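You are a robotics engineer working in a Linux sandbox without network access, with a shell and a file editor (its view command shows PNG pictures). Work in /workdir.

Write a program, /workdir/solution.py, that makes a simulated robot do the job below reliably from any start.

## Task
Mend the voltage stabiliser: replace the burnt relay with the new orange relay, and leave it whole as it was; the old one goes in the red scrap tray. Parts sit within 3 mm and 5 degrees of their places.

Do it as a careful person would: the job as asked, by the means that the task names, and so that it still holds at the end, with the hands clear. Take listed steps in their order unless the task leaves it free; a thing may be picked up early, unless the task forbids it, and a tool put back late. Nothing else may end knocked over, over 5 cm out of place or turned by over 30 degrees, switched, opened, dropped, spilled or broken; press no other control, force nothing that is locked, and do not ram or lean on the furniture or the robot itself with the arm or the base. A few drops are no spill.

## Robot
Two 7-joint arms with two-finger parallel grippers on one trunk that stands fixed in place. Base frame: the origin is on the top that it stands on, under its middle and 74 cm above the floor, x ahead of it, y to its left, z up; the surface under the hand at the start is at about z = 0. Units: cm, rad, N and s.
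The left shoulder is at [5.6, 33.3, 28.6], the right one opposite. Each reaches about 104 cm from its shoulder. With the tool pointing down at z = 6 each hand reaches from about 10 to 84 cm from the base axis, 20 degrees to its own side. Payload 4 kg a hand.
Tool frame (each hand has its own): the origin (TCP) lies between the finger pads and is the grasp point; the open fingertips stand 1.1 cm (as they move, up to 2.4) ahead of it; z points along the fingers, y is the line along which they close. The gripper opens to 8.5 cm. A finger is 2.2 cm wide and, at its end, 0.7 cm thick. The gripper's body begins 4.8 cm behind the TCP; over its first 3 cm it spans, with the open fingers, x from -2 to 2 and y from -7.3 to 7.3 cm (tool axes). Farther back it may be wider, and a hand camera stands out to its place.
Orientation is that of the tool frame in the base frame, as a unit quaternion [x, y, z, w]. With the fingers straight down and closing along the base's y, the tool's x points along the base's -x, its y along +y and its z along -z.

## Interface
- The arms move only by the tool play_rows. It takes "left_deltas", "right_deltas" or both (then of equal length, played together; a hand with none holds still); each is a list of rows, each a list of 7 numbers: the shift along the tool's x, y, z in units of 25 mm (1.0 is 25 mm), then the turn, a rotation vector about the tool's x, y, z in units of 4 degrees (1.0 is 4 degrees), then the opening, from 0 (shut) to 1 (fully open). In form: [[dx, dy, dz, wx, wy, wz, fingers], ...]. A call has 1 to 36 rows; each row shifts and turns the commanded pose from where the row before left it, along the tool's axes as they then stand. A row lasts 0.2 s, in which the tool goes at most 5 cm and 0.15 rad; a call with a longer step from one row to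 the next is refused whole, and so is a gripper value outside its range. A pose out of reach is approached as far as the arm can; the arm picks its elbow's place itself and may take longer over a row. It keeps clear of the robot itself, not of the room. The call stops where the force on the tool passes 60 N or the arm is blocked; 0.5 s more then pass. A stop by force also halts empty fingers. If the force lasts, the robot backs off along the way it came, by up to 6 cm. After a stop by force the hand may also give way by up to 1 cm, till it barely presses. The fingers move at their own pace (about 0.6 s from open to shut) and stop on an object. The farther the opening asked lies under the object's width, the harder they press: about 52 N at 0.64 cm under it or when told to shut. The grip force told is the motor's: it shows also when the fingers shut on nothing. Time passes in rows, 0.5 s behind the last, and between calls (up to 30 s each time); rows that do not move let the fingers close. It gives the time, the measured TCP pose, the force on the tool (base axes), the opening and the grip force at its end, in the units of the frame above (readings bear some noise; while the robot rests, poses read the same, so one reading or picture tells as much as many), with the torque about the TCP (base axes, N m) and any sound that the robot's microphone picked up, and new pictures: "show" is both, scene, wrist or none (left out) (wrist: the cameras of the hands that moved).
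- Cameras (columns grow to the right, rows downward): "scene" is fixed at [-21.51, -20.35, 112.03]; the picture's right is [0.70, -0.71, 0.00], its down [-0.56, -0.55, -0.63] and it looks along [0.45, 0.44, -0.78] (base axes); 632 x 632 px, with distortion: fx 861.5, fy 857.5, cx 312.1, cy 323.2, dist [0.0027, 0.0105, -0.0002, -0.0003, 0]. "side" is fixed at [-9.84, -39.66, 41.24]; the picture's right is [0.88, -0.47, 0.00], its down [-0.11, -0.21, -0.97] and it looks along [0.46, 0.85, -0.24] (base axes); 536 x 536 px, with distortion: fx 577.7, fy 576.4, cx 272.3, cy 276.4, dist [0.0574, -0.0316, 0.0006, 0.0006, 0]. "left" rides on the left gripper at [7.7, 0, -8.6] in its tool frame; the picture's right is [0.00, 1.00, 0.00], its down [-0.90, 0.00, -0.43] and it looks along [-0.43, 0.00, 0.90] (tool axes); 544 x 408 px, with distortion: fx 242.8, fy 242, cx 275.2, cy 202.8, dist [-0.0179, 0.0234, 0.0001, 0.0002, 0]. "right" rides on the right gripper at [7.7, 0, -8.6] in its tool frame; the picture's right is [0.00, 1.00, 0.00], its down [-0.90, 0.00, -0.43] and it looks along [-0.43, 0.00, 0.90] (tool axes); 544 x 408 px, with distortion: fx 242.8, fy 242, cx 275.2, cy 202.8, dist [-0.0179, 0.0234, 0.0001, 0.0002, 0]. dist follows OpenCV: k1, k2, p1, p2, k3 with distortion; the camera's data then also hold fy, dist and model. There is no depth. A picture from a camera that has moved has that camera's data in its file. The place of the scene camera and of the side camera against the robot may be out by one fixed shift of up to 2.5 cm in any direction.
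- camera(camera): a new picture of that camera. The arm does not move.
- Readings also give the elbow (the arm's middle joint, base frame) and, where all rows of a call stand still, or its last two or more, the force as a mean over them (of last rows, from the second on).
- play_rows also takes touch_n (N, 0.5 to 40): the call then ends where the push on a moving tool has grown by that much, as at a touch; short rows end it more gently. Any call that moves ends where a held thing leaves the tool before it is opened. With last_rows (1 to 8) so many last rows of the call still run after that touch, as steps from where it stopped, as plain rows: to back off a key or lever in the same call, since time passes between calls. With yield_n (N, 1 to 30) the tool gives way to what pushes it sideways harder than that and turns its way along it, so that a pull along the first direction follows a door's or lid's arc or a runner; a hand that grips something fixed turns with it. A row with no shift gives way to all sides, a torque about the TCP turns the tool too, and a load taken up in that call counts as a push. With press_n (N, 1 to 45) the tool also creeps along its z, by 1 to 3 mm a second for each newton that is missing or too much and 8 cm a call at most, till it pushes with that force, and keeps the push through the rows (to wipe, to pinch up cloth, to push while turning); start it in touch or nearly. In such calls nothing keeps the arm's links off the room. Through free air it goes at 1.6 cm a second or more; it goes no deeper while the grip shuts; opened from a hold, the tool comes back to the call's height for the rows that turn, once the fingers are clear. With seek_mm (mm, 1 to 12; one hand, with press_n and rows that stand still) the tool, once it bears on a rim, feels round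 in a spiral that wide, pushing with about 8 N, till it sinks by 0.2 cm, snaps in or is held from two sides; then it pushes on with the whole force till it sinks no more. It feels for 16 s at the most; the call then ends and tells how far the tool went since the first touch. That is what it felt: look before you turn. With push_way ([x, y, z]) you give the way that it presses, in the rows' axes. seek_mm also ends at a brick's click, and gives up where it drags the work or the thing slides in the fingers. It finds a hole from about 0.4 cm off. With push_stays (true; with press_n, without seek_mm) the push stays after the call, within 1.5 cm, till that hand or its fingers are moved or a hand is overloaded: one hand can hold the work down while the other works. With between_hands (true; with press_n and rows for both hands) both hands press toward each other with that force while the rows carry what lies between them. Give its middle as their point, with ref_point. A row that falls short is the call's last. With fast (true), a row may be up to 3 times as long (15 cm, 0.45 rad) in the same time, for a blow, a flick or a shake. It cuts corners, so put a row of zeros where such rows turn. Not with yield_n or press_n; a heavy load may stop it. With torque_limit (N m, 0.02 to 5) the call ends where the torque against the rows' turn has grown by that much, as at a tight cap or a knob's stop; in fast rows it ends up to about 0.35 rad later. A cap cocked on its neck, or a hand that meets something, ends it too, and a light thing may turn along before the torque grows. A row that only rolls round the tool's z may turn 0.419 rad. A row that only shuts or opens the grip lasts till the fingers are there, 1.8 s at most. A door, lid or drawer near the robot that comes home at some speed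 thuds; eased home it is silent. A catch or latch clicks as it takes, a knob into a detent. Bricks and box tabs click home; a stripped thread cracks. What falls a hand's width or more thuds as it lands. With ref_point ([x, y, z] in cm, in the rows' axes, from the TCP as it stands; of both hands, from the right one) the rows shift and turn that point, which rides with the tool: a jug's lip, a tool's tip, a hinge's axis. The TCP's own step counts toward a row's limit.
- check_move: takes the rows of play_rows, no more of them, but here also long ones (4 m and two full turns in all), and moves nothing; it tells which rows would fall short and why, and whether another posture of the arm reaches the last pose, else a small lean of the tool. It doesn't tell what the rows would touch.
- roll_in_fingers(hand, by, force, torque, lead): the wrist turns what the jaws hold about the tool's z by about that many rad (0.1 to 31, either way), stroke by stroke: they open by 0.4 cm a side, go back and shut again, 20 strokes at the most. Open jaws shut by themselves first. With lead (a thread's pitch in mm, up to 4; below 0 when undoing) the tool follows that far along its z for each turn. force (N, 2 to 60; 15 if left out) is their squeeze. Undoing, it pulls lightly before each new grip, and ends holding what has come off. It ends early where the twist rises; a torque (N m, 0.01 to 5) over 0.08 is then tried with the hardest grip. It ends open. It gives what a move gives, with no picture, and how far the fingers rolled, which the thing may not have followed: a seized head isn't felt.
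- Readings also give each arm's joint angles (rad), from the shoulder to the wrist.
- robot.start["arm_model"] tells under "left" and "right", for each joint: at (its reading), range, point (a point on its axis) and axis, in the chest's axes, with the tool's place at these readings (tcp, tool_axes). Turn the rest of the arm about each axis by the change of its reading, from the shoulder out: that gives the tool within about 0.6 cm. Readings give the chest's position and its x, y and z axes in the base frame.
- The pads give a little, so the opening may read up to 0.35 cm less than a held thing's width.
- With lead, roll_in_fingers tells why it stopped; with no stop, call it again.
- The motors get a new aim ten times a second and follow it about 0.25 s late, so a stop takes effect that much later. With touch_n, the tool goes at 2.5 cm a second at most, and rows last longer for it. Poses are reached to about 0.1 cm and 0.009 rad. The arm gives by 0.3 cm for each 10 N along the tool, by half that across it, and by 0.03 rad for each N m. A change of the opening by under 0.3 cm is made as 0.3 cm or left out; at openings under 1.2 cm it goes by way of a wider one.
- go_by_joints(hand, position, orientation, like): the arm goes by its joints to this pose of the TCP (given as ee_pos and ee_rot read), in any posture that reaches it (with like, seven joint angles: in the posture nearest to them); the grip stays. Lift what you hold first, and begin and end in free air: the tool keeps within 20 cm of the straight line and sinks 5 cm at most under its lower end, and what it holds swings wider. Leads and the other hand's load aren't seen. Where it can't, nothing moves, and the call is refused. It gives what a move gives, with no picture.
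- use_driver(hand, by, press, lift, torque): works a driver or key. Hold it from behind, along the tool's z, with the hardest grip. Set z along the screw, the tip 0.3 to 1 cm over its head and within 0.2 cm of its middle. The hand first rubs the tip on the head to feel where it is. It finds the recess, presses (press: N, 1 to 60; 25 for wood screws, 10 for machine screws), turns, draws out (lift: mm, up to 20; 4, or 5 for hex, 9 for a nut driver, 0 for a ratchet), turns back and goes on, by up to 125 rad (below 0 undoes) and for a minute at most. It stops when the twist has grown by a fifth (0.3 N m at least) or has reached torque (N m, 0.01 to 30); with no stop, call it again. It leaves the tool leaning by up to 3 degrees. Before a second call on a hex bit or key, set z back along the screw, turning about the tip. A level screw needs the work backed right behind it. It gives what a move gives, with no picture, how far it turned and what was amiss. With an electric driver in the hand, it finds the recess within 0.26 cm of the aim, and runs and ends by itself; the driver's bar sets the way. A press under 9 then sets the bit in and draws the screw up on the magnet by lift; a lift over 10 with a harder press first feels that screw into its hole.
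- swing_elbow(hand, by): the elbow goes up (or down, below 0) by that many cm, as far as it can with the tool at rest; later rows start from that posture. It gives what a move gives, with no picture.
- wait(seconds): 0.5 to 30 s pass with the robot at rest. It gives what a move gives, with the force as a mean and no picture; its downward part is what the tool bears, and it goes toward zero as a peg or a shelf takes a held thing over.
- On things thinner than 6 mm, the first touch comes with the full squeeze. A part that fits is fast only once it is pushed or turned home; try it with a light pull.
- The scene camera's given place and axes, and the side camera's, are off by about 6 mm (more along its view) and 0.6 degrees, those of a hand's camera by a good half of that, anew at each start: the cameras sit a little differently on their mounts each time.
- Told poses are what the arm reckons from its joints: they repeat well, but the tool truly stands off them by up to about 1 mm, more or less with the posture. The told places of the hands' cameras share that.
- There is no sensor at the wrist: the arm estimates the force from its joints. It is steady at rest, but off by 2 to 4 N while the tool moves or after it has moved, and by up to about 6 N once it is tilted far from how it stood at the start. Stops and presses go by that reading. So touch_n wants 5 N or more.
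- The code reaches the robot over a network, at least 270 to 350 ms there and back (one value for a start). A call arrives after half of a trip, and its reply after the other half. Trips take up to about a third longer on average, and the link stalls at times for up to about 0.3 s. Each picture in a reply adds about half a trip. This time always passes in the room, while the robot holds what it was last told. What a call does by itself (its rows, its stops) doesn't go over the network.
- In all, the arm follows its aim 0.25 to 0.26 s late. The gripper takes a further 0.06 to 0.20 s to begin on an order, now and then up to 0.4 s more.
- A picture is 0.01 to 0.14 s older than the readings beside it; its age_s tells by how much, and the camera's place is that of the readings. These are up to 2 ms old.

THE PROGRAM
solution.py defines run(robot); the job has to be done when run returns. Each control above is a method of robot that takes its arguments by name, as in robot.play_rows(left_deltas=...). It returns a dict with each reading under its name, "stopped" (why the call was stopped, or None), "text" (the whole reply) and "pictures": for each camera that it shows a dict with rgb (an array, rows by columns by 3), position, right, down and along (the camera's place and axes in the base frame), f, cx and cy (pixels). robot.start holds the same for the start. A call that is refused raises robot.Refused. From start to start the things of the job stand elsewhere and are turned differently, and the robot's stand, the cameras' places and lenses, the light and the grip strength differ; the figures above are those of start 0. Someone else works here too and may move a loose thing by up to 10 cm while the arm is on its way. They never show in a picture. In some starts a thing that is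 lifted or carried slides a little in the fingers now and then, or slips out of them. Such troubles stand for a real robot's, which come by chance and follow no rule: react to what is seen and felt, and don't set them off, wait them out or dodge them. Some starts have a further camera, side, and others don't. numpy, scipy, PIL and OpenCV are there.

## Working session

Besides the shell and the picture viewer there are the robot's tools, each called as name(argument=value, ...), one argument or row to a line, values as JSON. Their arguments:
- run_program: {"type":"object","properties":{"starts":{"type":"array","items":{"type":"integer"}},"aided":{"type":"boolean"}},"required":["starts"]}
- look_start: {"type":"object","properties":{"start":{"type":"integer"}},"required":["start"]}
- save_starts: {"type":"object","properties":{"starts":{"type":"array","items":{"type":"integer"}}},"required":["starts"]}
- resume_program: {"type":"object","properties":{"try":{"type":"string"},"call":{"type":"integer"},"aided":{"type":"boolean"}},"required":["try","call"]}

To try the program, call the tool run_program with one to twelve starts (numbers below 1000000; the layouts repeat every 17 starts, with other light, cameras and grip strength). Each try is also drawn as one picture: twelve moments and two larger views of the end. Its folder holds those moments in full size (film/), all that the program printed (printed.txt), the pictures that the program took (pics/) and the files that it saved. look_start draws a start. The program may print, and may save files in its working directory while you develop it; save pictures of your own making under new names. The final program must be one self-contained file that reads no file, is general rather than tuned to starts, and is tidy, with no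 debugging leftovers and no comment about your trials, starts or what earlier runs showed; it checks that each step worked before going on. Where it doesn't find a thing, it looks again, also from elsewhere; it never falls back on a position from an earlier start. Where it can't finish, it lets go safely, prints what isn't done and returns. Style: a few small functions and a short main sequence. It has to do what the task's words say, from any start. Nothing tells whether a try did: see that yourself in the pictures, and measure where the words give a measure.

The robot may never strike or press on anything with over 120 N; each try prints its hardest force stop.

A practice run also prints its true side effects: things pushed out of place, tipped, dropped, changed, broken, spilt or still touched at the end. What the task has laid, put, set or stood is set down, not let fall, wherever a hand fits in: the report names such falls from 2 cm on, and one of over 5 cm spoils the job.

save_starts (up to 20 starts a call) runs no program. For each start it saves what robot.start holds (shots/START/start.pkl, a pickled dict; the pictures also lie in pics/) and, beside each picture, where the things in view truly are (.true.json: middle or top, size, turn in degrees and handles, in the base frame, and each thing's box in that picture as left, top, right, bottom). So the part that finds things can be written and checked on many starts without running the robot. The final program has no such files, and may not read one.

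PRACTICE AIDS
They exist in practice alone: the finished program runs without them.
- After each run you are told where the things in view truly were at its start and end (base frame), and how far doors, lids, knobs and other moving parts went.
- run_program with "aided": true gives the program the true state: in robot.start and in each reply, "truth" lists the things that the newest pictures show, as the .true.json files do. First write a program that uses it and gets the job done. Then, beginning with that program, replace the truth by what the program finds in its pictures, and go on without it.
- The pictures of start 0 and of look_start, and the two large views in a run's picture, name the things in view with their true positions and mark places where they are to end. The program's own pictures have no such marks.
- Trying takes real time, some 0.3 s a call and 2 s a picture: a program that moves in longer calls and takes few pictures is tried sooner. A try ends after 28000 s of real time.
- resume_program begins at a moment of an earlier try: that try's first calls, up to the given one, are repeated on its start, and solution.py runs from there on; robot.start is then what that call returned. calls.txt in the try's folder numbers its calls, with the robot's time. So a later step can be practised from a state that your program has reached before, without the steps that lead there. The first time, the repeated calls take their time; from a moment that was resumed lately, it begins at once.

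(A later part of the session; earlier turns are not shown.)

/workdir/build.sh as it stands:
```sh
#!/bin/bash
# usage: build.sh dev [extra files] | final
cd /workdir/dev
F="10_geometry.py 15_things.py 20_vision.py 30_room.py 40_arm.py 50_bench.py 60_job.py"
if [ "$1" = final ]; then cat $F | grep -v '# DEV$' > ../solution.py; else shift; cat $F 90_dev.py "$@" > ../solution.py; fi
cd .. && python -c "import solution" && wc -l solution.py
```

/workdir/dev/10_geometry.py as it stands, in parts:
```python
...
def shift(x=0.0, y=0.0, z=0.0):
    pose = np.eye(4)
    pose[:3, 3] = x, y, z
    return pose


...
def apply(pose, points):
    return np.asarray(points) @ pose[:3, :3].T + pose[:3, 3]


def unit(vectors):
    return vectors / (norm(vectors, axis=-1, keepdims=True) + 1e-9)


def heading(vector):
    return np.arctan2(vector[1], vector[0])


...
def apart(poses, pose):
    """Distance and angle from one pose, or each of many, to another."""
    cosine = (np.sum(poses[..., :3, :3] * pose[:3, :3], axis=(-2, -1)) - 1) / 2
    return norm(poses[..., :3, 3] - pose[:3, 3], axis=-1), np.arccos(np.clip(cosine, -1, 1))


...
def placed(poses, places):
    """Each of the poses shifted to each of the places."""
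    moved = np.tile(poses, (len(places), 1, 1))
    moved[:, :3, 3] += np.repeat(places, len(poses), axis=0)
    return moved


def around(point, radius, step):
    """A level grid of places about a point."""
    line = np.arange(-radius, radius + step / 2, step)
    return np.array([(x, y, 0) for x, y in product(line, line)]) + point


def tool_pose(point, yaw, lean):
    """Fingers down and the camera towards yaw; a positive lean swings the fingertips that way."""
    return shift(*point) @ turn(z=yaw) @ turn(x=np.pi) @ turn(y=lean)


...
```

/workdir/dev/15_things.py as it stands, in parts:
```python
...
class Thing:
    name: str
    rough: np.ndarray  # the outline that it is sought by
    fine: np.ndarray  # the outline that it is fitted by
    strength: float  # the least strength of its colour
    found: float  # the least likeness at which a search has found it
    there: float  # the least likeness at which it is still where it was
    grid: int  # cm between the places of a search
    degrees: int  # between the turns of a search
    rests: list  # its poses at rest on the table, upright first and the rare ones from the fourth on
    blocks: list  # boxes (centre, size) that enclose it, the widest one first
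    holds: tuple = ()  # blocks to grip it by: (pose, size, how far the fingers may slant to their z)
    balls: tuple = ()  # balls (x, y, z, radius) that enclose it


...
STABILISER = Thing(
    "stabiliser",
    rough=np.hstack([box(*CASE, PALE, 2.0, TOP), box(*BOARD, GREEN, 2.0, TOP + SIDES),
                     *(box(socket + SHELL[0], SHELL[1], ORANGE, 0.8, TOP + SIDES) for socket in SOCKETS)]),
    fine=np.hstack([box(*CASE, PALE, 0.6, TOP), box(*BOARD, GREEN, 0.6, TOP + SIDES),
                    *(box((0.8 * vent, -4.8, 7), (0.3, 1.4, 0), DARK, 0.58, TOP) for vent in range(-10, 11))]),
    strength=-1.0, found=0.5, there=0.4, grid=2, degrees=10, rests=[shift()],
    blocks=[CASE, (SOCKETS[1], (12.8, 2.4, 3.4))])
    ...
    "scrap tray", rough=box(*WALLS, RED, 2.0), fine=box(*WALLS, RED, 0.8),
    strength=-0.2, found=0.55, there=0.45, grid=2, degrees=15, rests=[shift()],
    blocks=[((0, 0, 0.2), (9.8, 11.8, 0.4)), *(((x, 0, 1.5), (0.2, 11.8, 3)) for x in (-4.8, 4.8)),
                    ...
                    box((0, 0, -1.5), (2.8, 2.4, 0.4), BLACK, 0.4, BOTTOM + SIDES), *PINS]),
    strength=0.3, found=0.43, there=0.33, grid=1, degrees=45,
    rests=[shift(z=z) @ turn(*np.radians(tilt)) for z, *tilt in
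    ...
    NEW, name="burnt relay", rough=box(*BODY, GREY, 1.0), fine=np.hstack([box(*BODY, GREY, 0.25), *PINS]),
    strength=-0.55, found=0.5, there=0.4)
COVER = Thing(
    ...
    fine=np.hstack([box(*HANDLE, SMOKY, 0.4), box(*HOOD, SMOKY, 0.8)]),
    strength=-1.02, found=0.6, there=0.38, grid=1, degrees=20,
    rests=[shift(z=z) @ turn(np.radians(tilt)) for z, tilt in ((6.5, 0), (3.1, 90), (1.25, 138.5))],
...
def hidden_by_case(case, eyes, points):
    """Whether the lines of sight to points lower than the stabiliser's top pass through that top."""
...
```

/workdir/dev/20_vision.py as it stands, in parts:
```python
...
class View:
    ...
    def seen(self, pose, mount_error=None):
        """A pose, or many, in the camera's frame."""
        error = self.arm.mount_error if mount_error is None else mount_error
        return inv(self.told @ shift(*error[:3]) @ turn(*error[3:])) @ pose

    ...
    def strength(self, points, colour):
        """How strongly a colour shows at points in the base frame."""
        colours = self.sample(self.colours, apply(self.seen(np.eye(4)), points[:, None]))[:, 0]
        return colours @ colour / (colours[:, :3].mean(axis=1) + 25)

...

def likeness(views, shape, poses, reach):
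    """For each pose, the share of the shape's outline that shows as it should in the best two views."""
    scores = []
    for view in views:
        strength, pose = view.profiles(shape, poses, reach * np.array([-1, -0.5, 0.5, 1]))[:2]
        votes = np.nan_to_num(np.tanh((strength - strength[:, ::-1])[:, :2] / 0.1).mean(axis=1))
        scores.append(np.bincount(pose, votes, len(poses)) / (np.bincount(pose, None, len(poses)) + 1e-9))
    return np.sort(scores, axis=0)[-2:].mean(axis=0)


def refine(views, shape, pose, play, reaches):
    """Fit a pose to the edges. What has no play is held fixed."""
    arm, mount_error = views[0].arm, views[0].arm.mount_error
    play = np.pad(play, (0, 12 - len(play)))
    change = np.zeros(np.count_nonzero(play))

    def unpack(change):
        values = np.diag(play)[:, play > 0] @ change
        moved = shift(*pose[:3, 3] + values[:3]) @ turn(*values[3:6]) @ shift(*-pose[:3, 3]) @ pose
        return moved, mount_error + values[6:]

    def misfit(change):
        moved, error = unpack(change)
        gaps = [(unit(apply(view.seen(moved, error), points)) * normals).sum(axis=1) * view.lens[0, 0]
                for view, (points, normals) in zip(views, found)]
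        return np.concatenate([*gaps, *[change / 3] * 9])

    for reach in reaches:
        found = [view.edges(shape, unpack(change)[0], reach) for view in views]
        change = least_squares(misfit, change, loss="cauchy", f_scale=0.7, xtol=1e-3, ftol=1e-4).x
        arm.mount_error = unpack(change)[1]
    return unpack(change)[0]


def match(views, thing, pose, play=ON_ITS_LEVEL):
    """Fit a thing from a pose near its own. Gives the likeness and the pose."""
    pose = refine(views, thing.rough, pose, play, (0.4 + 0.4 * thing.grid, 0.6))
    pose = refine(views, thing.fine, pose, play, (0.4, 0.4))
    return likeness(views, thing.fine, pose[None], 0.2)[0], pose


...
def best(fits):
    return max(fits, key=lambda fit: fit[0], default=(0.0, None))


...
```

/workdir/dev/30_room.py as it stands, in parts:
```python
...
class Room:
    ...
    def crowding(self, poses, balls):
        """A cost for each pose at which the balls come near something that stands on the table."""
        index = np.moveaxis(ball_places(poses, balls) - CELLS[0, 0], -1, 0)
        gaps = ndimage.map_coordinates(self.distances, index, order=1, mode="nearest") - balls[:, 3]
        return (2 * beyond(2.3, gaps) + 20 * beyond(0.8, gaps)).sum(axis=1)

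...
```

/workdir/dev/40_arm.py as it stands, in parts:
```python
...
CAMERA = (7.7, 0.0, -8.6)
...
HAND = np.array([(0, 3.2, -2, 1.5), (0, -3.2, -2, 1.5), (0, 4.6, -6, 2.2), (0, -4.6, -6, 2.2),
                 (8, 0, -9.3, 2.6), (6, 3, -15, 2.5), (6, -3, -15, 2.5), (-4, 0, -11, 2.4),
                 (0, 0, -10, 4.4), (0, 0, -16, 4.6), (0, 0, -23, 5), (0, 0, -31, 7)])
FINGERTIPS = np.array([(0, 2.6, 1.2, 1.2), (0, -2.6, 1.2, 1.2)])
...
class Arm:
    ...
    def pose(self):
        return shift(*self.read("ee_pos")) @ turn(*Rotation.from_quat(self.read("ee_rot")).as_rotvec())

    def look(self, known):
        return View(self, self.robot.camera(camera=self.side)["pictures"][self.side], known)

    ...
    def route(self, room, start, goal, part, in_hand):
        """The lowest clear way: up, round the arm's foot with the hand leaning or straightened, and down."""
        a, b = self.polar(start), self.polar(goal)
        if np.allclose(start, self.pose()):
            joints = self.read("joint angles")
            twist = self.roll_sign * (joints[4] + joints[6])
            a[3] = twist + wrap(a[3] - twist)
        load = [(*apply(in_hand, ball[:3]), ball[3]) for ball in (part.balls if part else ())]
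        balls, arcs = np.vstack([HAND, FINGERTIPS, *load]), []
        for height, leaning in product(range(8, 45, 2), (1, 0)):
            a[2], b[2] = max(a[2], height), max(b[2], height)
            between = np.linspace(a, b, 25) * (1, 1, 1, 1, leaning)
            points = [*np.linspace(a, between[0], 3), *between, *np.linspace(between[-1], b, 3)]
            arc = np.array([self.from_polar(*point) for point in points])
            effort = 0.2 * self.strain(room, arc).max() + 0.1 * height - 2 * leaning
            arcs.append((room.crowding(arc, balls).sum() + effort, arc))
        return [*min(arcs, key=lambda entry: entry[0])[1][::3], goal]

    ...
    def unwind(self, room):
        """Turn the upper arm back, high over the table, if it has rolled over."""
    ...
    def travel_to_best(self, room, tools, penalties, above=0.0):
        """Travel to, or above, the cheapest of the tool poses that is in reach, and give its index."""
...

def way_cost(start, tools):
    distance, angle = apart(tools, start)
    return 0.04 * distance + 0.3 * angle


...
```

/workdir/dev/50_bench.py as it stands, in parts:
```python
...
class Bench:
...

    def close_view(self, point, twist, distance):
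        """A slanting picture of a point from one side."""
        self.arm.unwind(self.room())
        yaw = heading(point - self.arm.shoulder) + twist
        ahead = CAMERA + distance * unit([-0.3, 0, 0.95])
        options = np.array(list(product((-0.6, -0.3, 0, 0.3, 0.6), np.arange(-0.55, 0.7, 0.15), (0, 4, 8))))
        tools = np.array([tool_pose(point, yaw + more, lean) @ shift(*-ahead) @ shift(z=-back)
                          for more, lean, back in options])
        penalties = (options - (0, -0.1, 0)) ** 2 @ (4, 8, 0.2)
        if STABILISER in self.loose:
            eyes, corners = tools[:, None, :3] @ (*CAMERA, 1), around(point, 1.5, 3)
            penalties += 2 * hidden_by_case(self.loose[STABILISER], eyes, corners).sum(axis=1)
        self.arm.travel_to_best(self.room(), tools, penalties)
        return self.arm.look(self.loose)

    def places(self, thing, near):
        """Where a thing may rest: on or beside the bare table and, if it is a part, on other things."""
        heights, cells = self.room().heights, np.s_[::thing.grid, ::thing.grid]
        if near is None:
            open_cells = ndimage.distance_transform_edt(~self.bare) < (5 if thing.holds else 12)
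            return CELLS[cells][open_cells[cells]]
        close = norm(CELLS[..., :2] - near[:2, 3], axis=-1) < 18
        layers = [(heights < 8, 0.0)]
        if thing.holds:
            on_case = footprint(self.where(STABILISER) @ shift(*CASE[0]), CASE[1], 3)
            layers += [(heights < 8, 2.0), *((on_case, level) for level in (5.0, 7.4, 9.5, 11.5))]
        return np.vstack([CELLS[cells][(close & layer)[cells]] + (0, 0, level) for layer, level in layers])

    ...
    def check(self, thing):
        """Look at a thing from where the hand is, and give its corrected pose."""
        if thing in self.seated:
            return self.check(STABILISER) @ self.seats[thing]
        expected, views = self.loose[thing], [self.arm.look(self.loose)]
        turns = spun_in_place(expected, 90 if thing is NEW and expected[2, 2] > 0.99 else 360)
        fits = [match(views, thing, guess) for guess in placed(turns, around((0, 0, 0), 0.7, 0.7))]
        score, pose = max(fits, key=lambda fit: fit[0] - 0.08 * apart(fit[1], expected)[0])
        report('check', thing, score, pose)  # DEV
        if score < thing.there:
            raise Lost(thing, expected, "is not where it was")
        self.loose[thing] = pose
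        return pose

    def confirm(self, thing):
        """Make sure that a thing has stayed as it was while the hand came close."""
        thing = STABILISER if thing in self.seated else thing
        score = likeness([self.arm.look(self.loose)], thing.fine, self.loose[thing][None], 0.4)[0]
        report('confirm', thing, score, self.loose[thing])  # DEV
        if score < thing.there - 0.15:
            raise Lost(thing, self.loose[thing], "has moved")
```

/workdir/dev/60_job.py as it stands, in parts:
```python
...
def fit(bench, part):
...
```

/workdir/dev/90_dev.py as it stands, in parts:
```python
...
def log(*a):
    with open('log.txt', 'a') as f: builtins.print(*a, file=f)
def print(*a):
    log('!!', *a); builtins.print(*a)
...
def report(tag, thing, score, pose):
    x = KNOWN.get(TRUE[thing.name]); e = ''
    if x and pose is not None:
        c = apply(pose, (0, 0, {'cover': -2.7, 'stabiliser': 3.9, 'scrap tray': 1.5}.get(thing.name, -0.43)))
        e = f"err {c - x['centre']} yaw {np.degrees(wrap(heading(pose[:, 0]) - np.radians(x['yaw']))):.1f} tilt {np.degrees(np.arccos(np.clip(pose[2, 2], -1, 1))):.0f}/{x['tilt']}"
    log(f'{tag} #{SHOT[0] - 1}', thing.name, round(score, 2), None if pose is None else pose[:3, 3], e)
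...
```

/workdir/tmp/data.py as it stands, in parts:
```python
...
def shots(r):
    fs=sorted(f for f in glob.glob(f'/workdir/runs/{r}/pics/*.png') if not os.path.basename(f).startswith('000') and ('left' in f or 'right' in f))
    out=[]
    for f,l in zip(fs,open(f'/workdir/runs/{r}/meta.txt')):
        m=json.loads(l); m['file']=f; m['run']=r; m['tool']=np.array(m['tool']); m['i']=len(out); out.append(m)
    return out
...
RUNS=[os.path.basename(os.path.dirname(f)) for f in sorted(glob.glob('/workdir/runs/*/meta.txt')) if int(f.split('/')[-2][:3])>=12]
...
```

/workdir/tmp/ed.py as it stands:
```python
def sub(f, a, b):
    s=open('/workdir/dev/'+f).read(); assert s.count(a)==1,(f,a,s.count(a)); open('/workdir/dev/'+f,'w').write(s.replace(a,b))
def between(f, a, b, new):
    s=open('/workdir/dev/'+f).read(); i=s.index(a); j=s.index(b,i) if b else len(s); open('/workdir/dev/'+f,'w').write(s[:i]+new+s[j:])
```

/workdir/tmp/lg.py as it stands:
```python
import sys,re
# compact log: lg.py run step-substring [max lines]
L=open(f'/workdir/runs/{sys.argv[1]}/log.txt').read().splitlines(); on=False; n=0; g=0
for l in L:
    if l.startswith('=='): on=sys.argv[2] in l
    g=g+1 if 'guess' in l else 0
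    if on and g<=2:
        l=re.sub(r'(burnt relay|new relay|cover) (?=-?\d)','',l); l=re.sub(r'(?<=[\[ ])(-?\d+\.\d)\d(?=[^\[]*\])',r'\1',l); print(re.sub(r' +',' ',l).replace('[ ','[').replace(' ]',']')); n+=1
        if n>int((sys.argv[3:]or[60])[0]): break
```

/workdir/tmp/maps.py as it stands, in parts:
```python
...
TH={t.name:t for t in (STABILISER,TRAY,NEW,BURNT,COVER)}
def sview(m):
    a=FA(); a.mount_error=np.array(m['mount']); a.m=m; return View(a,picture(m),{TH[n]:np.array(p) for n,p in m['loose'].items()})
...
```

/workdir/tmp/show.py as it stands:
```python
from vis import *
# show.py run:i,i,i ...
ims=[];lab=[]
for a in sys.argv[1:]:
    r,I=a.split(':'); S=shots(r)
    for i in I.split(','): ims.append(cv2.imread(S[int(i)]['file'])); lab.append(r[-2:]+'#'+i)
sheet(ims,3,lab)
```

```bash
cd /workdir && python tmp/lg.py 041_start45 'fit cover' 30 | grep -v guess; grep -n "pop\|snap\|thud\|click" runs/041_start45/joints.txt | cut -c1-130; tail -14 runs/041_start45/joints.txt | cut -c1-150
```

```text
== fit cover t 299.5 cpu 76
 grip? 5.1 [27.8 -0.0 8.4 -1.7 -0.6] [20.0 27.7 13.5] [15.1 -0.4 15.4 -1.3 -0.6]
check #26 0.83 [34.0 31.9 6.5] err [0.0 0.0 0.] yaw -179.4 tilt 0/0
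confirm #27 0.14 [34.0 31.9 6.5] err [0.0 0.0 0.] yaw -179.4 tilt 0/0
!! Trouble: the cover has moved.
inspect #32 0.78 [34. 31.8 6.5] err [0. -0.0 -0.] yaw 0.4 tilt 0/0
 grip? 8.1 [27.8 -0.0 8.4 1.3 0.6] [20.0 27.7 13.5] [15.1 -0.4 15.4 1.8 0.6]
check #33 0.91 [33.9 31.9 6.5] err [-0.0 0. -0.] yaw 180.0 tilt 0/0
confirm #34 0.6 [33.9 31.9 6.5] err [-0.0 0. -0.] yaw 180.0 tilt 0/0
 held #35 0 [20.1 27.7 19.4] err [-0.0 -0.0 0.0] yaw 179.4 tilt 0/0
check #35 stabiliser 0.37 [20. 27.8 0.] err [0. 0.0 0.] yaw 179.5 tilt 0/0
!! Trouble: the stabiliser is not where it was.
 held #36 0 [18.3 18.6 21.2] err [-0.0 0.0 0.0] yaw 179.3 tilt 66/66
 held #37 0 [26.7 25.2 22.5] err [-0.0 0.0 -0.0] yaw 179.5 tilt 58/58
 held #38 0 [26.8 34.0 21.3] err [-0.0 -0. 0.0] yaw 179.7 tilt 67/67
 held #39 0 [25.8 33.0 19.2] err [-0.0 -0.0 0.0] yaw -179.0 tilt 65/65
 held #40 0 [20.6 21.0 19.0] err [-0.9 0.1 0.2] yaw 163.6 tilt 66/64
 mount [0.0 -0.0 0.7] [-0.0 -0.0 -0.3]
inspect #40 stabiliser 0.78 [20.0 27.7 0.] err [0.0 -0.0 0.] yaw 179.5 tilt 0/0
 held #41 0 [19.2 27.8 19.2] err [-0.1 -0.7 0.3] yaw -179.1 tilt 2/8
check #41 stabiliser 0.42 [20.0 27.8 0.] err [0.0 0.0 0.] yaw 179.6 tilt 0/0
 held #42 0 [20.1 27.8 15.7] err [-0.1 -0.7 0.3] yaw -179.4 tilt 0/8
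confirm #42 stabiliser 0.33 [20.0 27.8 0.] err [0.0 0.0 0.] yaw 179.6 tilt 0/0
 touch [0.0 0.0 2.1] ['']
 pressed [-0.1 -0.3 0.3] ['', 'snap']
 eased [-0.1 -0.3 0.3] [-9.5, -7.8, 2.3]
!! The stabiliser is mended.
31:195.8 16 [15.11 -0.4  17.62 -1.32 -0.61] [ 0.75  0.25 -0.43  2.35  0.43  1.16  0.23] pop 
45:238.1 20 [15.1  -0.4  12.87 -1.32 -0.52] [ 0.73  0.33 -0.4   2.45  0.51  0.92  0.16] pop 
62:292.4 26 [15.11 -0.4  10.75 -1.31 -0.53] [ 0.78  0.41 -0.36  2.47  0.57  0.85  0.07] snap 
97:455.7 43 [15.18 -0.43 15.74  1.85  0.63] [ 0.69  0.36 -0.56  2.36  0.49  1.13 -3.06] snap 
424.1 39 [20.61  0.06 20.64  0.91 -0.53] [ 0.19  0.29  0.82  2.14 -0.4   1.35 -0.1 ]  
431.9 40 [19.8  -0.75 20.46 -0.91 -0.55] [ 1.13  0.25 -0.03  2.12  0.28  1.28  0.35]  
445.9 41 [14.92 -0.4  31.83  1.82  0.36] [ 0.17 -0.24 -0.54  2.05  0.16  1.52 -2.13]  
447.9 41 [14.48 -0.42 21.18  1.85  0.61] [ 0.37  0.22 -0.84  2.27  0.41  1.33 -2.88]  
451.1 42 [15.23 -0.4  17.69  1.82  0.6 ] [ 0.49  0.3  -0.74  2.34  0.49  1.2  -3.02]  
453.2 43 [15.19 -0.4  17.58  1.82  0.61] [ 0.54  0.29 -0.69  2.34  0.48  1.19 -3.  ]  stopped in row 4 (left hand): the force on the tool changed by a
455.7 43 [15.18 -0.43 15.74  1.85  0.63] [ 0.69  0.36 -0.56  2.36  0.49  1.13 -3.06] snap 
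457.3 43 [15.17 -0.43 15.74  1.85  0.63] [ 0.77  0.34 -0.45  2.36  0.47  1.11 -3.01]  
458.3 43 [15.17 -0.43 15.74  1.85  0.62] [ 0.77  0.34 -0.45  2.36  0.47  1.11 -3.01]  
460.8 43 [15.16 -0.43 15.74  1.85  0.62] [ 0.77  0.34 -0.45  2.36  0.47  1.11 -3.01]  
462.5 43 [15.78 -0.52 18.52  1.94  0.61] [ 0.76  0.27 -0.47  2.29  0.41  1.22 -2.93]  
464.1 43 [15.79 -0.52 24.5   1.95  0.61] [ 0.72  0.12 -0.47  2.18  0.34  1.42 -2.78]  
465.6 43 [15.78 -0.52 24.45  1.95  0.61] [ 0.73  0.12 -0.47  2.18  0.34  1.42 -2.78]  
467.2 43 [15.76 -0.52 30.02  1.94  0.61] [ 0.7   0.02 -0.45  2.06  0.32  1.6  -2.66]  
```

```bash
cd /workdir/tmp && python show.py 041_start45:27,35,40
```

```text
(no output)
```

View /workdir/tmp/m.png

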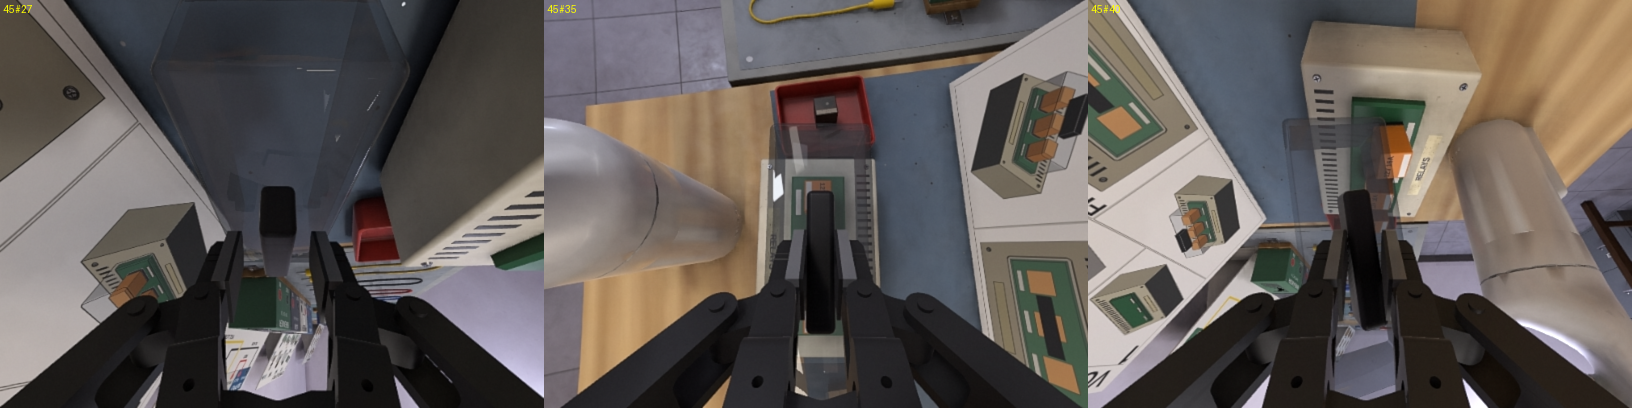

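```bash
cd /workdir && PYTHONPATH=tmp python - <<'E'
from ed import *
f='20_vision.py'
sub(f,'''def likeness(views, shape, poses, reach):
    """For each pose, the share of the shape's outline that shows as it should in the best two views."""''','''def likeness(views, shape, poses, reach, hidden=0.0):
    """For each pose, the share of the shape's outline that shows as it should in the best two views.

    Hidden tells how much a stretch of the outline counts that cannot be seen.
    """''')
sub(f,"votes = np.nan_to_num(np.tanh((strength - strength[:, ::-1])[:, :2] / 0.1).mean(axis=1))","votes = np.nan_to_num(np.tanh((strength - strength[:, ::-1])[:, :2] / 0.1).mean(axis=1), nan=hidden)")
f='40_arm.py'
sub(f,"""        load = [(*apply(in_hand, ball[:3]), ball[3]) for ball in (part.balls if part else ())]
        balls, arcs = np.vstack([HAND, FINGERTIPS, *load]), []
""","""        balls, arcs = np.vstack([HAND, load(part, in_hand)]), []
""")
sub(f,"""def way_cost(""",'''def load(part, in_hand):
    """Balls in the tool frame around the fingertips and what they hold."""
    return np.vstack([FINGERTIPS, *((*apply(in_hand, ball[:3]), ball[3]) for ball in (part.balls if part else ()))])


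def way_cost(''')
f='50_bench.py'
between(f,"    def close_view(","    def places(",'''    def close_view(self, point, twist, distance):
        """A slanting picture of a point from one side."""
        arm, room = self.arm, self.room()
        arm.unwind(room)
        yaw, ahead = heading(point - arm.shoulder) + twist, CAMERA + distance * unit([-0.3, 0, 0.95])
        options = np.array(list(product((-0.6, -0.3, 0, 0.3, 0.6), np.arange(-0.55, 0.7, 0.15), range(0, 20, 4))))
        tools = np.array([tool_pose(point, yaw + more, lean) @ shift(*-ahead) @ shift(z=-back)
                          for more, lean, back in options])
        penalties = (options - (0, -0.1, 0)) ** 2 @ (4, 8, 0.2) + 10 * room.crowding(tools, load(arm.part, arm.in_hand))
        if STABILISER in self.loose:
            eyes, corners = tools[:, None, :3] @ (*CAMERA, 1), around(point, 1.5, 3)
            penalties += 2 * hidden_by_case(self.loose[STABILISER], eyes, corners).sum(axis=1)
        arm.travel_to_best(room, tools, penalties)
        return arm.look(self.loose)

''')
E
./build.sh dev; cd tmp; cat > conf.py <<'E'
from maps import *
from multiprocessing import Pool
def one(r):
    S=shots(r); out=[]; rng=np.random.default_rng(0)
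    import re
    for l in open(f'/workdir/runs/{r}/log.txt'):
        m=re.match(r'(check|confirm) #(\d+) ([a-z ]+) (-?[\d.]+) \[.*?\] err \[(.*?)\]',l)
        if not m or 'loose' not in S[0] or int(m[2])+1>=len(S) and m[1]=='check': continue
        i=int(m[2]); th=TH[m[3]]; ok=norm([float(x) for x in m[5].split()])<0.7
        L=S[i if m[1]=='confirm' else i+1]['loose']; p=np.array(L.get(m[3],S[i]['loose'].get(m[3])))
        if p.ndim!=2 or apart(p,np.array(S[i]['loose'][m[3]]))[0]>2 or not ok: continue
        v=[sview(S[i])]; reach=0.4 if m[1]=='confirm' else 0.2
        def f(p):
            a,b=(likeness(v,th.fine,p[None],reach,h)[0] for h in (0,1)); return a,a/(1-(b-a)+1e-6)
        d=rng.uniform(3,10)*np.exp(1j*rng.uniform(0,7)); q=shift(d.real,d.imag)@p
        if m[1]=='check': q=best(match(v,th,g) for g in placed(q[None],around((0,0,0),0.7,1.4)))[1]
        out.append(((m[1],m[3]),*f(p),*(f(q) if apart(q,p)[0]>1 else (0,0))))
    return out
with Pool(2) as P: O=sum(P.map(one,[r for r in RUNS if int(r[:3])>=22]),[])
for k in sorted({o[0] for o in O}):
    A=np.array([o[1:] for o in O if o[0]==k]); print(k,len(A),'true',np.sort(A[:,0])[:3],np.sort(A[:,1])[:4],'false',np.sort(A[:,2])[-3:],np.sort(A[:,3])[-4:])
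E
OMP_NUM_THREADS=1 timeout 560 python conf.py
```

```text
1160 solution.py
('check', 'burnt relay') 2 true [0.68 0.88] [0.68 0.88] false [0.23 0.3 ] [0.41 0.48]
('check', 'cover') 83 true [0.32 0.37 0.39] [0.39 0.41 0.48 0.48] false [0.43 0.43 0.59] [0.46 0.49 0.55 0.59]
('check', 'new relay') 240 true [0.41 0.43 0.45] [0.41 0.43 0.45 0.48] false [0.26 0.26 0.32] [0.26 0.26 0.26 0.32]
('check', 'scrap tray') 48 true [0.66 0.66 0.67] [0.83 0.88 0.88 0.88] false [0.51 0.52 0.57] [0.51 0.52 0.52 0.57]
('check', 'stabiliser') 126 true [0.38 0.42 0.48] [0.8  0.81 0.81 0.82] false [0.6  0.63 0.66] [0.75 0.78 0.78 0.89]
('confirm', 'burnt relay') 1 true [0.08] [0.14] false [0.] [0.]
('confirm', 'cover') 44 true [0.14 0.23 0.24] [0.23 0.28 0.28 0.28] false [0.22 0.28 0.29] [0.37 0.39 0.43 0.45]
('confirm', 'new relay') 132 true [0.29 0.35 0.36] [0.33 0.41 0.41 0.44] false [0.1  0.11 0.18] [0.2  0.21 0.24 0.24]
('confirm', 'stabiliser') 122 true [0.32 0.33 0.33] [0.42 0.5  0.52 0.52] false [0.09 0.11 0.12] [0.13 0.14 0.15 0.2 ]
```

```bash
cd /workdir && PYTHONPATH=tmp python - <<'E'
from ed import *
f='15_things.py'
sub(f,"""    there: float  # the least likeness at which it is still where it was
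""","""    there: float  # the least likeness at which it is still where it was
    close: float  # the same, with the fingers right at it
""")
sub(f,"found=0.5, there=0.4, grid=2, degrees=10,","found=0.6, there=0.6, close=0.3, grid=2, degrees=10,")
sub(f,"found=0.55, there=0.45","found=0.55, there=0.62, close=0.3")
sub(f,"found=0.43, there=0.33","found=0.43, there=0.33, close=0.25")
sub(f,"found=0.5, there=0.4)","found=0.5, there=0.45, close=0.05)")
sub(f,"found=0.6, there=0.38,","found=0.6, there=0.37, close=0.15,")
f='50_bench.py'
sub(f,"""        if score < thing.there:
""","""        if not shows(views, thing, pose, 0.2, thing.there):
""")
sub(f,"""        score, pose = max(fits, key=lambda fit: fit[0] - 0.08 * apart(fit[1], expected)[0])
        report('check', thing, score, pose)  # DEV
""","""        pose = max(fits, key=lambda fit: fit[0] - 0.08 * apart(fit[1], expected)[0])[1]
        report('check', thing, likeness(views, thing.fine, pose[None], 0.2, thing.there)[0], pose)  # DEV
""")
sub(f,"""        score = likeness([self.arm.look(self.loose)], thing.fine, self.loose[thing][None], 0.4)[0]
        report('confirm', thing, score, self.loose[thing])  # DEV
        if score < thing.there - 0.15:
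""","""        views = [self.arm.look(self.loose)]
        report('confirm', thing, likeness(views, thing.fine, self.loose[thing][None], 0.4, thing.close)[0], self.loose[thing])  # DEV
        if not shows(views, thing, self.loose[thing], 0.4, thing.close):
""")
sub('20_vision.py',"def refine(",'''def shows(views, thing, pose, reach, least):
    """Whether what can be seen of a thing's outline has at least that likeness."""
    return likeness(views, thing.fine, pose[None], reach, least - 0.03)[0] >= least


def refine(''')
E
./build.sh dev
```

```text
1166 solution.py
```

run_program(
  starts=[187,52,53,54,56],
  aided=true,
)

```text
start 187: the program ran to its end; ended at 395 s after 154 calls; force stops 0; side effects: none; picture: runs/042_start187/film.png
truly, at the start (base frame, cm): voltage stabiliser middle [24.1, 20.8, 3.9], turned -88.0 degrees; orange relay middle [23.9, 25.8, 9.1], turned 92.0 degrees; orange relay middle [24.3, 15.8, 9.1], turned 92.0 degrees; orange relay middle [39.0, 14.0, 1.2], turned -97.0 degrees; clear cover middle [24.1, 20.8, 10.8], turned -88.0 degrees; burnt relay middle [24.1, 20.8, 9.1], turned 92.0 degrees; red scrap tray top [28.3, 40.0, 0.4], turned 90.0 degrees; leaflet middle [56.5, 19.3, 13.3], turned -98.0 degrees; relay block middle [26.8, 4.0, 0.8], turned -90.0 degrees; orange pack cover middle [46.3, -15.5, 6.6], turned -90.0 degrees; yellow banana plug middle [40.7, 58.2, 0.6], turned 90.0 degrees; yellow banana plug middle [40.7, 63.4, 0.6], turned 90.0 degrees; red scrap tray middle [28.3, 40.0, 1.5], turned -90.0 degrees; cell holder middle [36.3, -15.5, 0.9], turned -90.0 degrees; cell holder middle [26.8, -15.5, 0.9], turned -90.0 degrees; yellow banana lead middle [28.4, 60.8, 0.3]
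truly, at the end (base frame, cm): voltage stabiliser middle [24.1, 20.8, 3.9], turned -88.0 degrees; orange relay middle [23.9, 25.8, 9.1], turned 92.0 degrees; orange relay middle [24.3, 15.8, 9.1], turned 92.0 degrees; orange relay middle [24.1, 20.8, 9.1], turned 93.0 degrees; clear cover middle [24.1, 20.8, 10.8], turned -87.0 degrees; burnt relay middle [28.4, 40.3, 2.6], turned 120.0 degrees; red scrap tray top [28.3, 40.0, 0.4], turned 90.0 degrees; relay block middle [26.8, 4.0, 0.8], turned -90.0 degrees; teal cell middle [31.6, -45.8, 3.8], turned -60.0 degrees; teal cell middle [27.0, -45.8, 3.8], turned 160.0 degrees; teal cell middle [31.6, -50.0, 3.8], turned 80.0 degrees; teal cell middle [27.0, -50.0, 3.8], turned 90.0 degrees; red scrap tray middle [28.3, 40.0, 1.5], turned -90.0 degrees; teal cell middle [31.6, -54.2, 3.8], turned 10.0 degrees; blue spacer middle [37.3, -32.5, 1.5], turned 90.0 degrees; cell block middle [29.3, -50.0, 1.2], turned -90.0 degrees
The stabiliser is mended.

start 52: the program ran to its end; ended at 612 s after 239 calls; force stops 0; side effects: none; picture: runs/042_start52/film.png
truly, at the start (base frame, cm): voltage stabiliser middle [36.0, 22.4, 3.9], turned -84.0 degrees; orange relay middle [35.5, 27.3, 9.1], turned 96.0 degrees; orange relay middle [36.6, 17.4, 9.1], turned 96.0 degrees; orange relay middle [22.7, 26.2, 1.2], turned 53.0 degrees; clear cover middle [36.0, 22.4, 10.8], turned -84.0 degrees; burnt relay middle [36.0, 22.4, 9.1], turned 96.0 degrees; red scrap tray top [28.3, 40.0, 0.4], turned 90.0 degrees; leaflet middle [55.2, 16.5, 13.3], turned -88.0 degrees; yellow banana plug middle [40.7, 58.2, 0.6], turned 90.0 degrees; yellow banana plug middle [40.7, 63.4, 0.6], turned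 90.0 degrees; yellow banana lead middle [28.5, 60.8, 0.3]; orange pack cover middle [46.3, -15.5, 6.6], turned -90.0 degrees; red scrap tray middle [28.3, 40.0, 1.5], turned -90.0 degrees; black banana plug middle [40.7, 70.2, 0.6], turned 90.0 degrees; relay block middle [26.8, 4.0, 0.8], turned -90.0 degrees; black banana lead middle [28.5, 72.8, 0.3]
truly, at the end (base frame, cm): voltage stabiliser middle [36.0, 22.4, 3.9], turned -84.0 degrees; orange relay middle [35.5, 27.3, 9.1], turned 96.0 degrees; orange relay middle [36.6, 17.4, 9.1], turned 96.0 degrees; orange relay middle [36.0, 22.4, 9.1], turned 96.0 degrees; clear cover middle [36.0, 22.4, 10.8], turned -83.0 degrees; burnt relay middle [28.1, 40.0, 2.6], turned 60.0 degrees; red scrap tray top [28.3, 40.0, 0.4], turned 90.0 degrees; leaflet middle [55.2, 16.5, 13.3], turned -88.0 degrees; teal cell middle [31.6, -45.8, 3.8], turned -60.0 degrees; relay block middle [26.8, 4.0, 0.8], turned -90.0 degrees; teal cell middle [27.0, -45.8, 3.8], turned 160.0 degrees; teal cell middle [31.6, -50.0, 3.8], turned 80.0 degrees; teal cell middle [27.0, -50.0, 3.8], turned 90.0 degrees; red scrap tray middle [28.3, 40.0, 1.5], turned -90.0 degrees; teal cell middle [31.6, -54.2, 3.8], turned 10.0 degrees; blue spacer middle [37.3, -32.5, 1.5], turned 90.0 degrees
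Trouble: the new relay has left the fingers.
Trouble: the cover has left the fingers.
The stabiliser is mended.

start 53: the program ran to its end; ended at 408 s after 168 calls; force stops 0; side effects: none; picture: runs/042_start53/film.png
truly, at the start (base frame, cm): voltage stabiliser middle [21.8, 20.2, 3.9], turned -96.0 degrees; orange relay middle [22.4, 25.2, 9.1], turned 84.0 degrees; orange relay middle [21.2, 15.3, 9.1], turned 84.0 degrees; orange relay middle [39.3, 32.8, 1.2], turned -31.0 degrees; clear cover middle [21.8, 20.2, 10.8], turned -96.0 degrees; burnt relay middle [21.8, 20.2, 9.1], turned 84.0 degrees; red scrap tray top [28.3, 40.0, 0.4], turned 90.0 degrees; relay block middle [26.8, 4.0, 0.8], turned -90.0 degrees; orange pack cover middle [46.3, -15.5, 6.6], turned -90.0 degrees; leaflet middle [58.4, 20.1, 13.3], turned -98.0 degrees; cell holder middle [36.3, -15.5, 0.9], turned -90.0 degrees; cell holder middle [26.8, -15.5, 0.9], turned -90.0 degrees; yellow banana plug middle [40.7, 58.2, 0.6], turned 90.0 degrees; red scrap tray middle [28.3, 40.0, 1.5], turned -90.0 degrees; yellow banana plug middle [40.7, 63.4, 0.6], turned 90.0 degrees; yellow banana lead middle [28.5, 60.8, 0.3]
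truly, at the end (base frame, cm): voltage stabiliser middle [21.8, 20.2, 3.9], turned -96.0 degrees; orange relay middle [22.4, 25.2, 9.1], turned 84.0 degrees; orange relay middle [21.2, 15.3, 9.1], turned 84.0 degrees; orange relay middle [21.8, 20.2, 9.1], turned 84.0 degrees; clear cover middle [21.8, 20.2, 10.8], turned -96.0 degrees; burnt relay middle [28.5, 40.1, 2.6], turned 120.0 degrees; red scrap tray top [28.3, 40.0, 0.4], turned 90.0 degrees; relay block middle [26.8, 4.0, 0.8], turned -90.0 degrees; teal cell middle [31.6, -45.8, 3.8], turned -60.0 degrees; teal cell middle [27.0, -45.8, 3.8], turned 160.0 degrees; teal cell middle [31.6, -50.0, 3.8], turned 80.0 degrees; teal cell middle [27.0, -50.0, 3.8], turned 90.0 degrees; teal cell middle [31.6, -54.2, 3.8], turned 10.0 degrees; red scrap tray middle [28.3, 40.0, 1.5], turned -90.0 degrees; blue spacer middle [37.3, -32.5, 1.5], turned 90.0 degrees; cell block middle [29.3, -50.0, 1.2], turned -90.0 degrees
Trouble: it found no way there; nothing moved.
Trouble: it found no way there; nothing moved.
Trouble: it found no way there; nothing moved.
Trouble: it found no way there; nothing moved.
Trouble: it found no way there; nothing moved.
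The stabiliser is mended.

start 54: the program ran to its end; ended at 947 s after 359 calls; force stops 0; side effects: none; picture: runs/042_start54/film.png
truly, at the start (base frame, cm): voltage stabiliser middle [19.4, 18.8, 3.9], turned -93.0 degrees; orange relay middle [19.7, 23.7, 9.1], turned 87.0 degrees; orange relay middle [19.2, 13.8, 9.1], turned 87.0 degrees; orange relay middle [26.3, -5.4, 1.2], turned 51.0 degrees; clear cover middle [19.4, 18.8, 10.8], turned -93.0 degrees; burnt relay middle [19.4, 18.8, 9.1], turned 87.0 degrees; red scrap tray top [23.3, 40.0, 0.4], turned 90.0 degrees; leaflet middle [51.2, 19.9, 13.3], turned -77.0 degrees; yellow banana plug middle [35.7, 58.2, 0.6], turned 90.0 degrees; orange pack cover middle [41.3, -15.5, 6.6], turned -90.0 degrees; yellow banana plug middle [35.7, 63.4, 0.6], turned 90.0 degrees; red scrap tray middle [23.3, 40.0, 1.5], turned -90.0 degrees; yellow banana lead middle [23.4, 60.8, 0.3]; black banana plug middle [35.7, 70.2, 0.6], turned 90.0 degrees; black banana plug middle [35.7, 75.4, 0.6], turned 90.0 degrees; relay block middle [21.8, 4.0, 0.8], turned -90.0 degrees
truly, at the end (base frame, cm): voltage stabiliser middle [19.4, 18.8, 3.9], turned -93.0 degrees; orange relay middle [19.7, 23.7, 9.1], turned 87.0 degrees; orange relay middle [19.2, 13.8, 9.1], turned 87.0 degrees; orange relay middle [27.3, 15.5, 1.4], turned -101.0 degrees; clear cover middle [19.4, 18.8, 10.8], turned -93.0 degrees; burnt relay middle [23.1, 40.0, 2.6], turned 180.0 degrees; red scrap tray top [23.3, 40.0, 0.4], turned 90.0 degrees; relay block middle [21.8, 4.0, 0.8], turned -90.0 degrees; teal cell middle [26.6, -45.8, 3.8], turned -60.0 degrees; teal cell middle [26.6, -50.0, 3.8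], turned 80.0 degrees; teal cell middle [22.0, -45.8, 3.8], turned 160.0 degrees; teal cell middle [22.0, -50.0, 3.8], turned 90.0 degrees; teal cell middle [26.6, -54.2, 3.8], turned 10.0 degrees; red scrap tray middle [23.3, 40.0, 1.5], turned -90.0 degrees; fuse block middle [34.8, -38.7, 0.7], turned -90.0 degrees; blue spacer middle [32.3, -32.5, 1.5], turned 90.0 degrees
Trouble: the new relay is not where it was.
Trouble: the new relay has left the fingers.
Trouble: the new relay cannot be moved from where it seems to be.
Trouble: the new relay cannot be moved from where it seems to be.
Trouble: the new relay did not go between the fingers.
Trouble: the new relay cannot be moved from where it seems to be.
Trouble: the new relay cannot be moved from where it seems to be.
Trouble: the new relay cannot be moved from where it seems to be.
Trouble: the new relay cannot be moved from where it seems to be.
Trouble: the new relay cannot be moved from where it seems to be.
Trouble: the new relay cannot be moved from where it seems to be.
Not done: plug the new relay in.

start 56: the program ran to its end; ended at 517 s after 194 calls; force stops 0; side effects: none; picture: runs/042_start56/film.png
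truly, at the start (base frame, cm): voltage stabiliser middle [20.6, 31.1, 3.9], turned -86.0 degrees; orange relay middle [20.2, 36.1, 9.1], turned 94.0 degrees; orange relay middle [20.9, 26.1, 9.1], turned 94.0 degrees; orange relay middle [16.2, 6.8, 1.2], turned -61.0 degrees; clear cover middle [20.6, 31.1, 10.8], turned -86.0 degrees; burnt relay middle [20.6, 31.1, 9.1], turned 94.0 degrees; red scrap tray top [28.3, 50.0, 0.4], turned 90.0 degrees; orange pack cover middle [46.3, -5.5, 6.6], turned -90.0 degrees; cell holder middle [36.3, -5.5, 0.9], turned -90.0 degrees; cell holder middle [26.8, -5.5, 0.9], turned -90.0 degrees; relay block middle [26.8, 14.0, 0.8], turned -90.0 degrees; blue spacer middle [37.3, -17.5, 1.5], turned 90.0 degrees; black thumb nut middle [43.3, -17.5, 0.8], turned 90.0 degrees; blue spacer middle [37.3, -22.5, 1.5], turned 90.0 degrees; leaflet middle [54.5, 27.9, 13.3], turned -102.0 degrees; black thumb nut middle [43.3, -23.0, 0.8], turned 90.0 degrees
truly, at the end (base frame, cm): voltage stabiliser middle [20.6, 31.1, 3.9], turned -86.0 degrees; orange relay middle [20.2, 36.1, 9.1], turned 94.0 degrees; orange relay middle [20.9, 26.1, 9.1], turned 94.0 degrees; orange relay middle [20.6, 31.1, 9.1], turned 94.0 degrees; clear cover middle [20.6, 31.1, 10.8], turned -86.0 degrees; burnt relay middle [28.1, 50.0, 2.6], turned 150.0 degrees; red scrap tray top [28.3, 50.0, 0.4], turned 90.0 degrees; relay block middle [26.8, 14.0, 0.8], turned -90.0 degrees; teal cell middle [31.6, -40.0, 3.8], turned 80.0 degrees; teal cell middle [31.6, -44.2, 3.8], turned 10.0 degrees; teal cell middle [31.6, -35.8, 3.8], turned -60.0 degrees; teal cell middle [27.0, -40.0, 3.8], turned 90.0 degrees; teal cell middle [27.0, -35.8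, 3.8], turned 160.0 degrees; cell block middle [29.3, -40.0, 1.2], turned -90.0 degrees; red scrap tray middle [28.3, 50.0, 1.5], turned -90.0 degrees; green contact board middle [41.0, -40.0, 2.1], turned -90.0 degrees
Trouble: the cover has moved.
The stabiliser is mended.
```

```bash
cd /workdir && sed -n '/== fit new/,$p' runs/042_start54/log.txt | grep -v guess | cut -c1-135 | head -24; grep -B1 "has moved" runs/042_start56/log.txt | cut -c1-140; grep -B2 -A1 "no way there" runs/042_start53/log.txt | cut -c1-140 | uniq; grep -n "go_by" -B1 runs/042_start53/calls.txt | cut -c1-200 | head -6; grep " 4[12]\.[0-9]* *-\?0\.[0 ]" runs/042_start53/joints.txt | cut -c1-110 | head -8
```

```text
== fit new relay t 358.5 cpu 94
   grip? 23.1 [40.56 -0.73  3.76  0.21 -0.17] [19.43 18.69  9.5 ] [19.79 -0.82 10.66 -0.8  -0.17]
check #31 new relay 0.81 [36.01  5.98  2.6 ] err [ 0.01 -0.02 -0.03] yaw 0.2 tilt 0/0
confirm #32 new relay 0.48 [36.01  5.98  2.6 ] err [ 0.01 -0.02 -0.03] yaw 0.2 tilt 0/0
!! Trouble: the new relay has left the fingers.
inspect #37 new relay 0.63 [27.31 15.98  1.2 ] err [-0.08  0.06 -0.2 ] yaw 89.1 tilt 90/90
!! Trouble: the new relay cannot be moved from where it seems to be.
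inspect #42 new relay 0.64 [27.3 15.9  1.2] err [-0.08 -0.02 -0.2 ] yaw -90.4 tilt 90/90
!! Trouble: the new relay cannot be moved from where it seems to be.
inspect #47 new relay 0.58 [27.43 15.9   1.55] err [ 0.05 -0.02  0.15] yaw -90.2 tilt 90/90
inspect #49 new relay 0.55 [27.22 15.94  1.2 ] err [-0.17  0.02 -0.2 ] yaw 89.4 tilt 90/90
   grip? 219.1 [27.72 -0.68  3.07  2.06  0.35] [34.   6.   1.2] [38.87 -0.76  2.72 -1.34  0.35]
check #50 new relay 0.55 [27.15 15.94  1.55] err [-0.24  0.02  0.15] yaw -90.4 tilt 90/90
!! Trouble: the new relay did not go between the fingers.
inspect #55 new relay 0.62 [27.24 15.9   1.2 ] err [-0.14 -0.02 -0.2 ] yaw -90.4 tilt 90/90
!! Trouble: the new relay cannot be moved from where it seems to be.
inspect #60 new relay 0.5 [27.32 15.9   1.2 ] err [-0.06 -0.02 -0.2 ] yaw -89.7 tilt 90/90
!! Trouble: the new relay cannot be moved from where it seems to be.
inspect #65 new relay 0.45 [27.29 15.87  1.2 ] err [-0.08 -0.05 -0.2 ] yaw -88.6 tilt 90/90
inspect #67 new relay 0.49 [27.27 15.97  1.2 ] err [-0.13  0.05 -0.2 ] yaw 88.5 tilt 90/90
!! Trouble: the new relay cannot be moved from where it seems to be.
inspect #72 new relay 0.6 [27.28 15.92  1.2 ] err [-0.1  0.  -0.2] yaw -90.2 tilt 90/90
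!! Trouble: the new relay cannot be moved from where it seems to be.
inspect #77 new relay 0.55 [27.43 16.22  1.2 ] err [ 0.24  1.14 -0.2 ] yaw -93.6 tilt 90/90
confirm #30 cover 0.01 [35.91 30.11  6.5 ] err [-1.79  7.01  0.  ] yaw 177.3 tilt 0/0
!! Trouble: the cover has moved.
check #21 scrap tray 0.97 [28.45 40.09  0.  ] err [0.15 0.09 0.  ] yaw -180.0 tilt 0/0
== fit new relay t 260.2 cpu 70
!! Trouble: it found no way there; nothing moved.
   grip? 13.7 [43.54 -0.74  3.78 -0.31 -0.26] [21.85 20.25  9.5 ] [20.51 -0.69 10.68 -0.99 -0.26]
118-118 311.6 s swing_elbow
119:119 326.6 s go_by_joints
266.1 22 [30.03  0.3  42.   -0.   -0.  ] [-1.46  0.54 -1.95  1.5  -2.63 -1.82  2.44]  
269.5 22 [30.    0.3  41.96 -0.   -0.  ] [-1.72  0.23 -1.71  1.5  -2.92 -1.67  2.88]  
270.6 22 [30.    0.3  41.96 -0.   -0.  ] [-1.72  0.23 -1.71  1.5  -2.92 -1.67  2.88]  
271.6 22 [30.    0.3  41.96 -0.   -0.  ] [-1.72  0.23 -1.71  1.5  -2.92 -1.67  2.88]  
275.1 22 [30.01  0.3  41.97 -0.   -0.  ] [-1.57  0.41 -1.84  1.5  -2.74 -1.74  2.62]  
278.2 22 [30.    0.3  41.96 -0.   -0.  ] [-1.72  0.22 -1.7   1.5  -2.92 -1.67  2.88]  
279.2 22 [30.    0.3  41.96 -0.   -0.  ] [-1.72  0.22 -1.7   1.5  -2.92 -1.67  2.88]  
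280.2 22 [30.    0.3  41.96 -0.   -0.  ] [-1.72  0.22 -1.7   1.5  -2.92 -1.67  2.88]  
```

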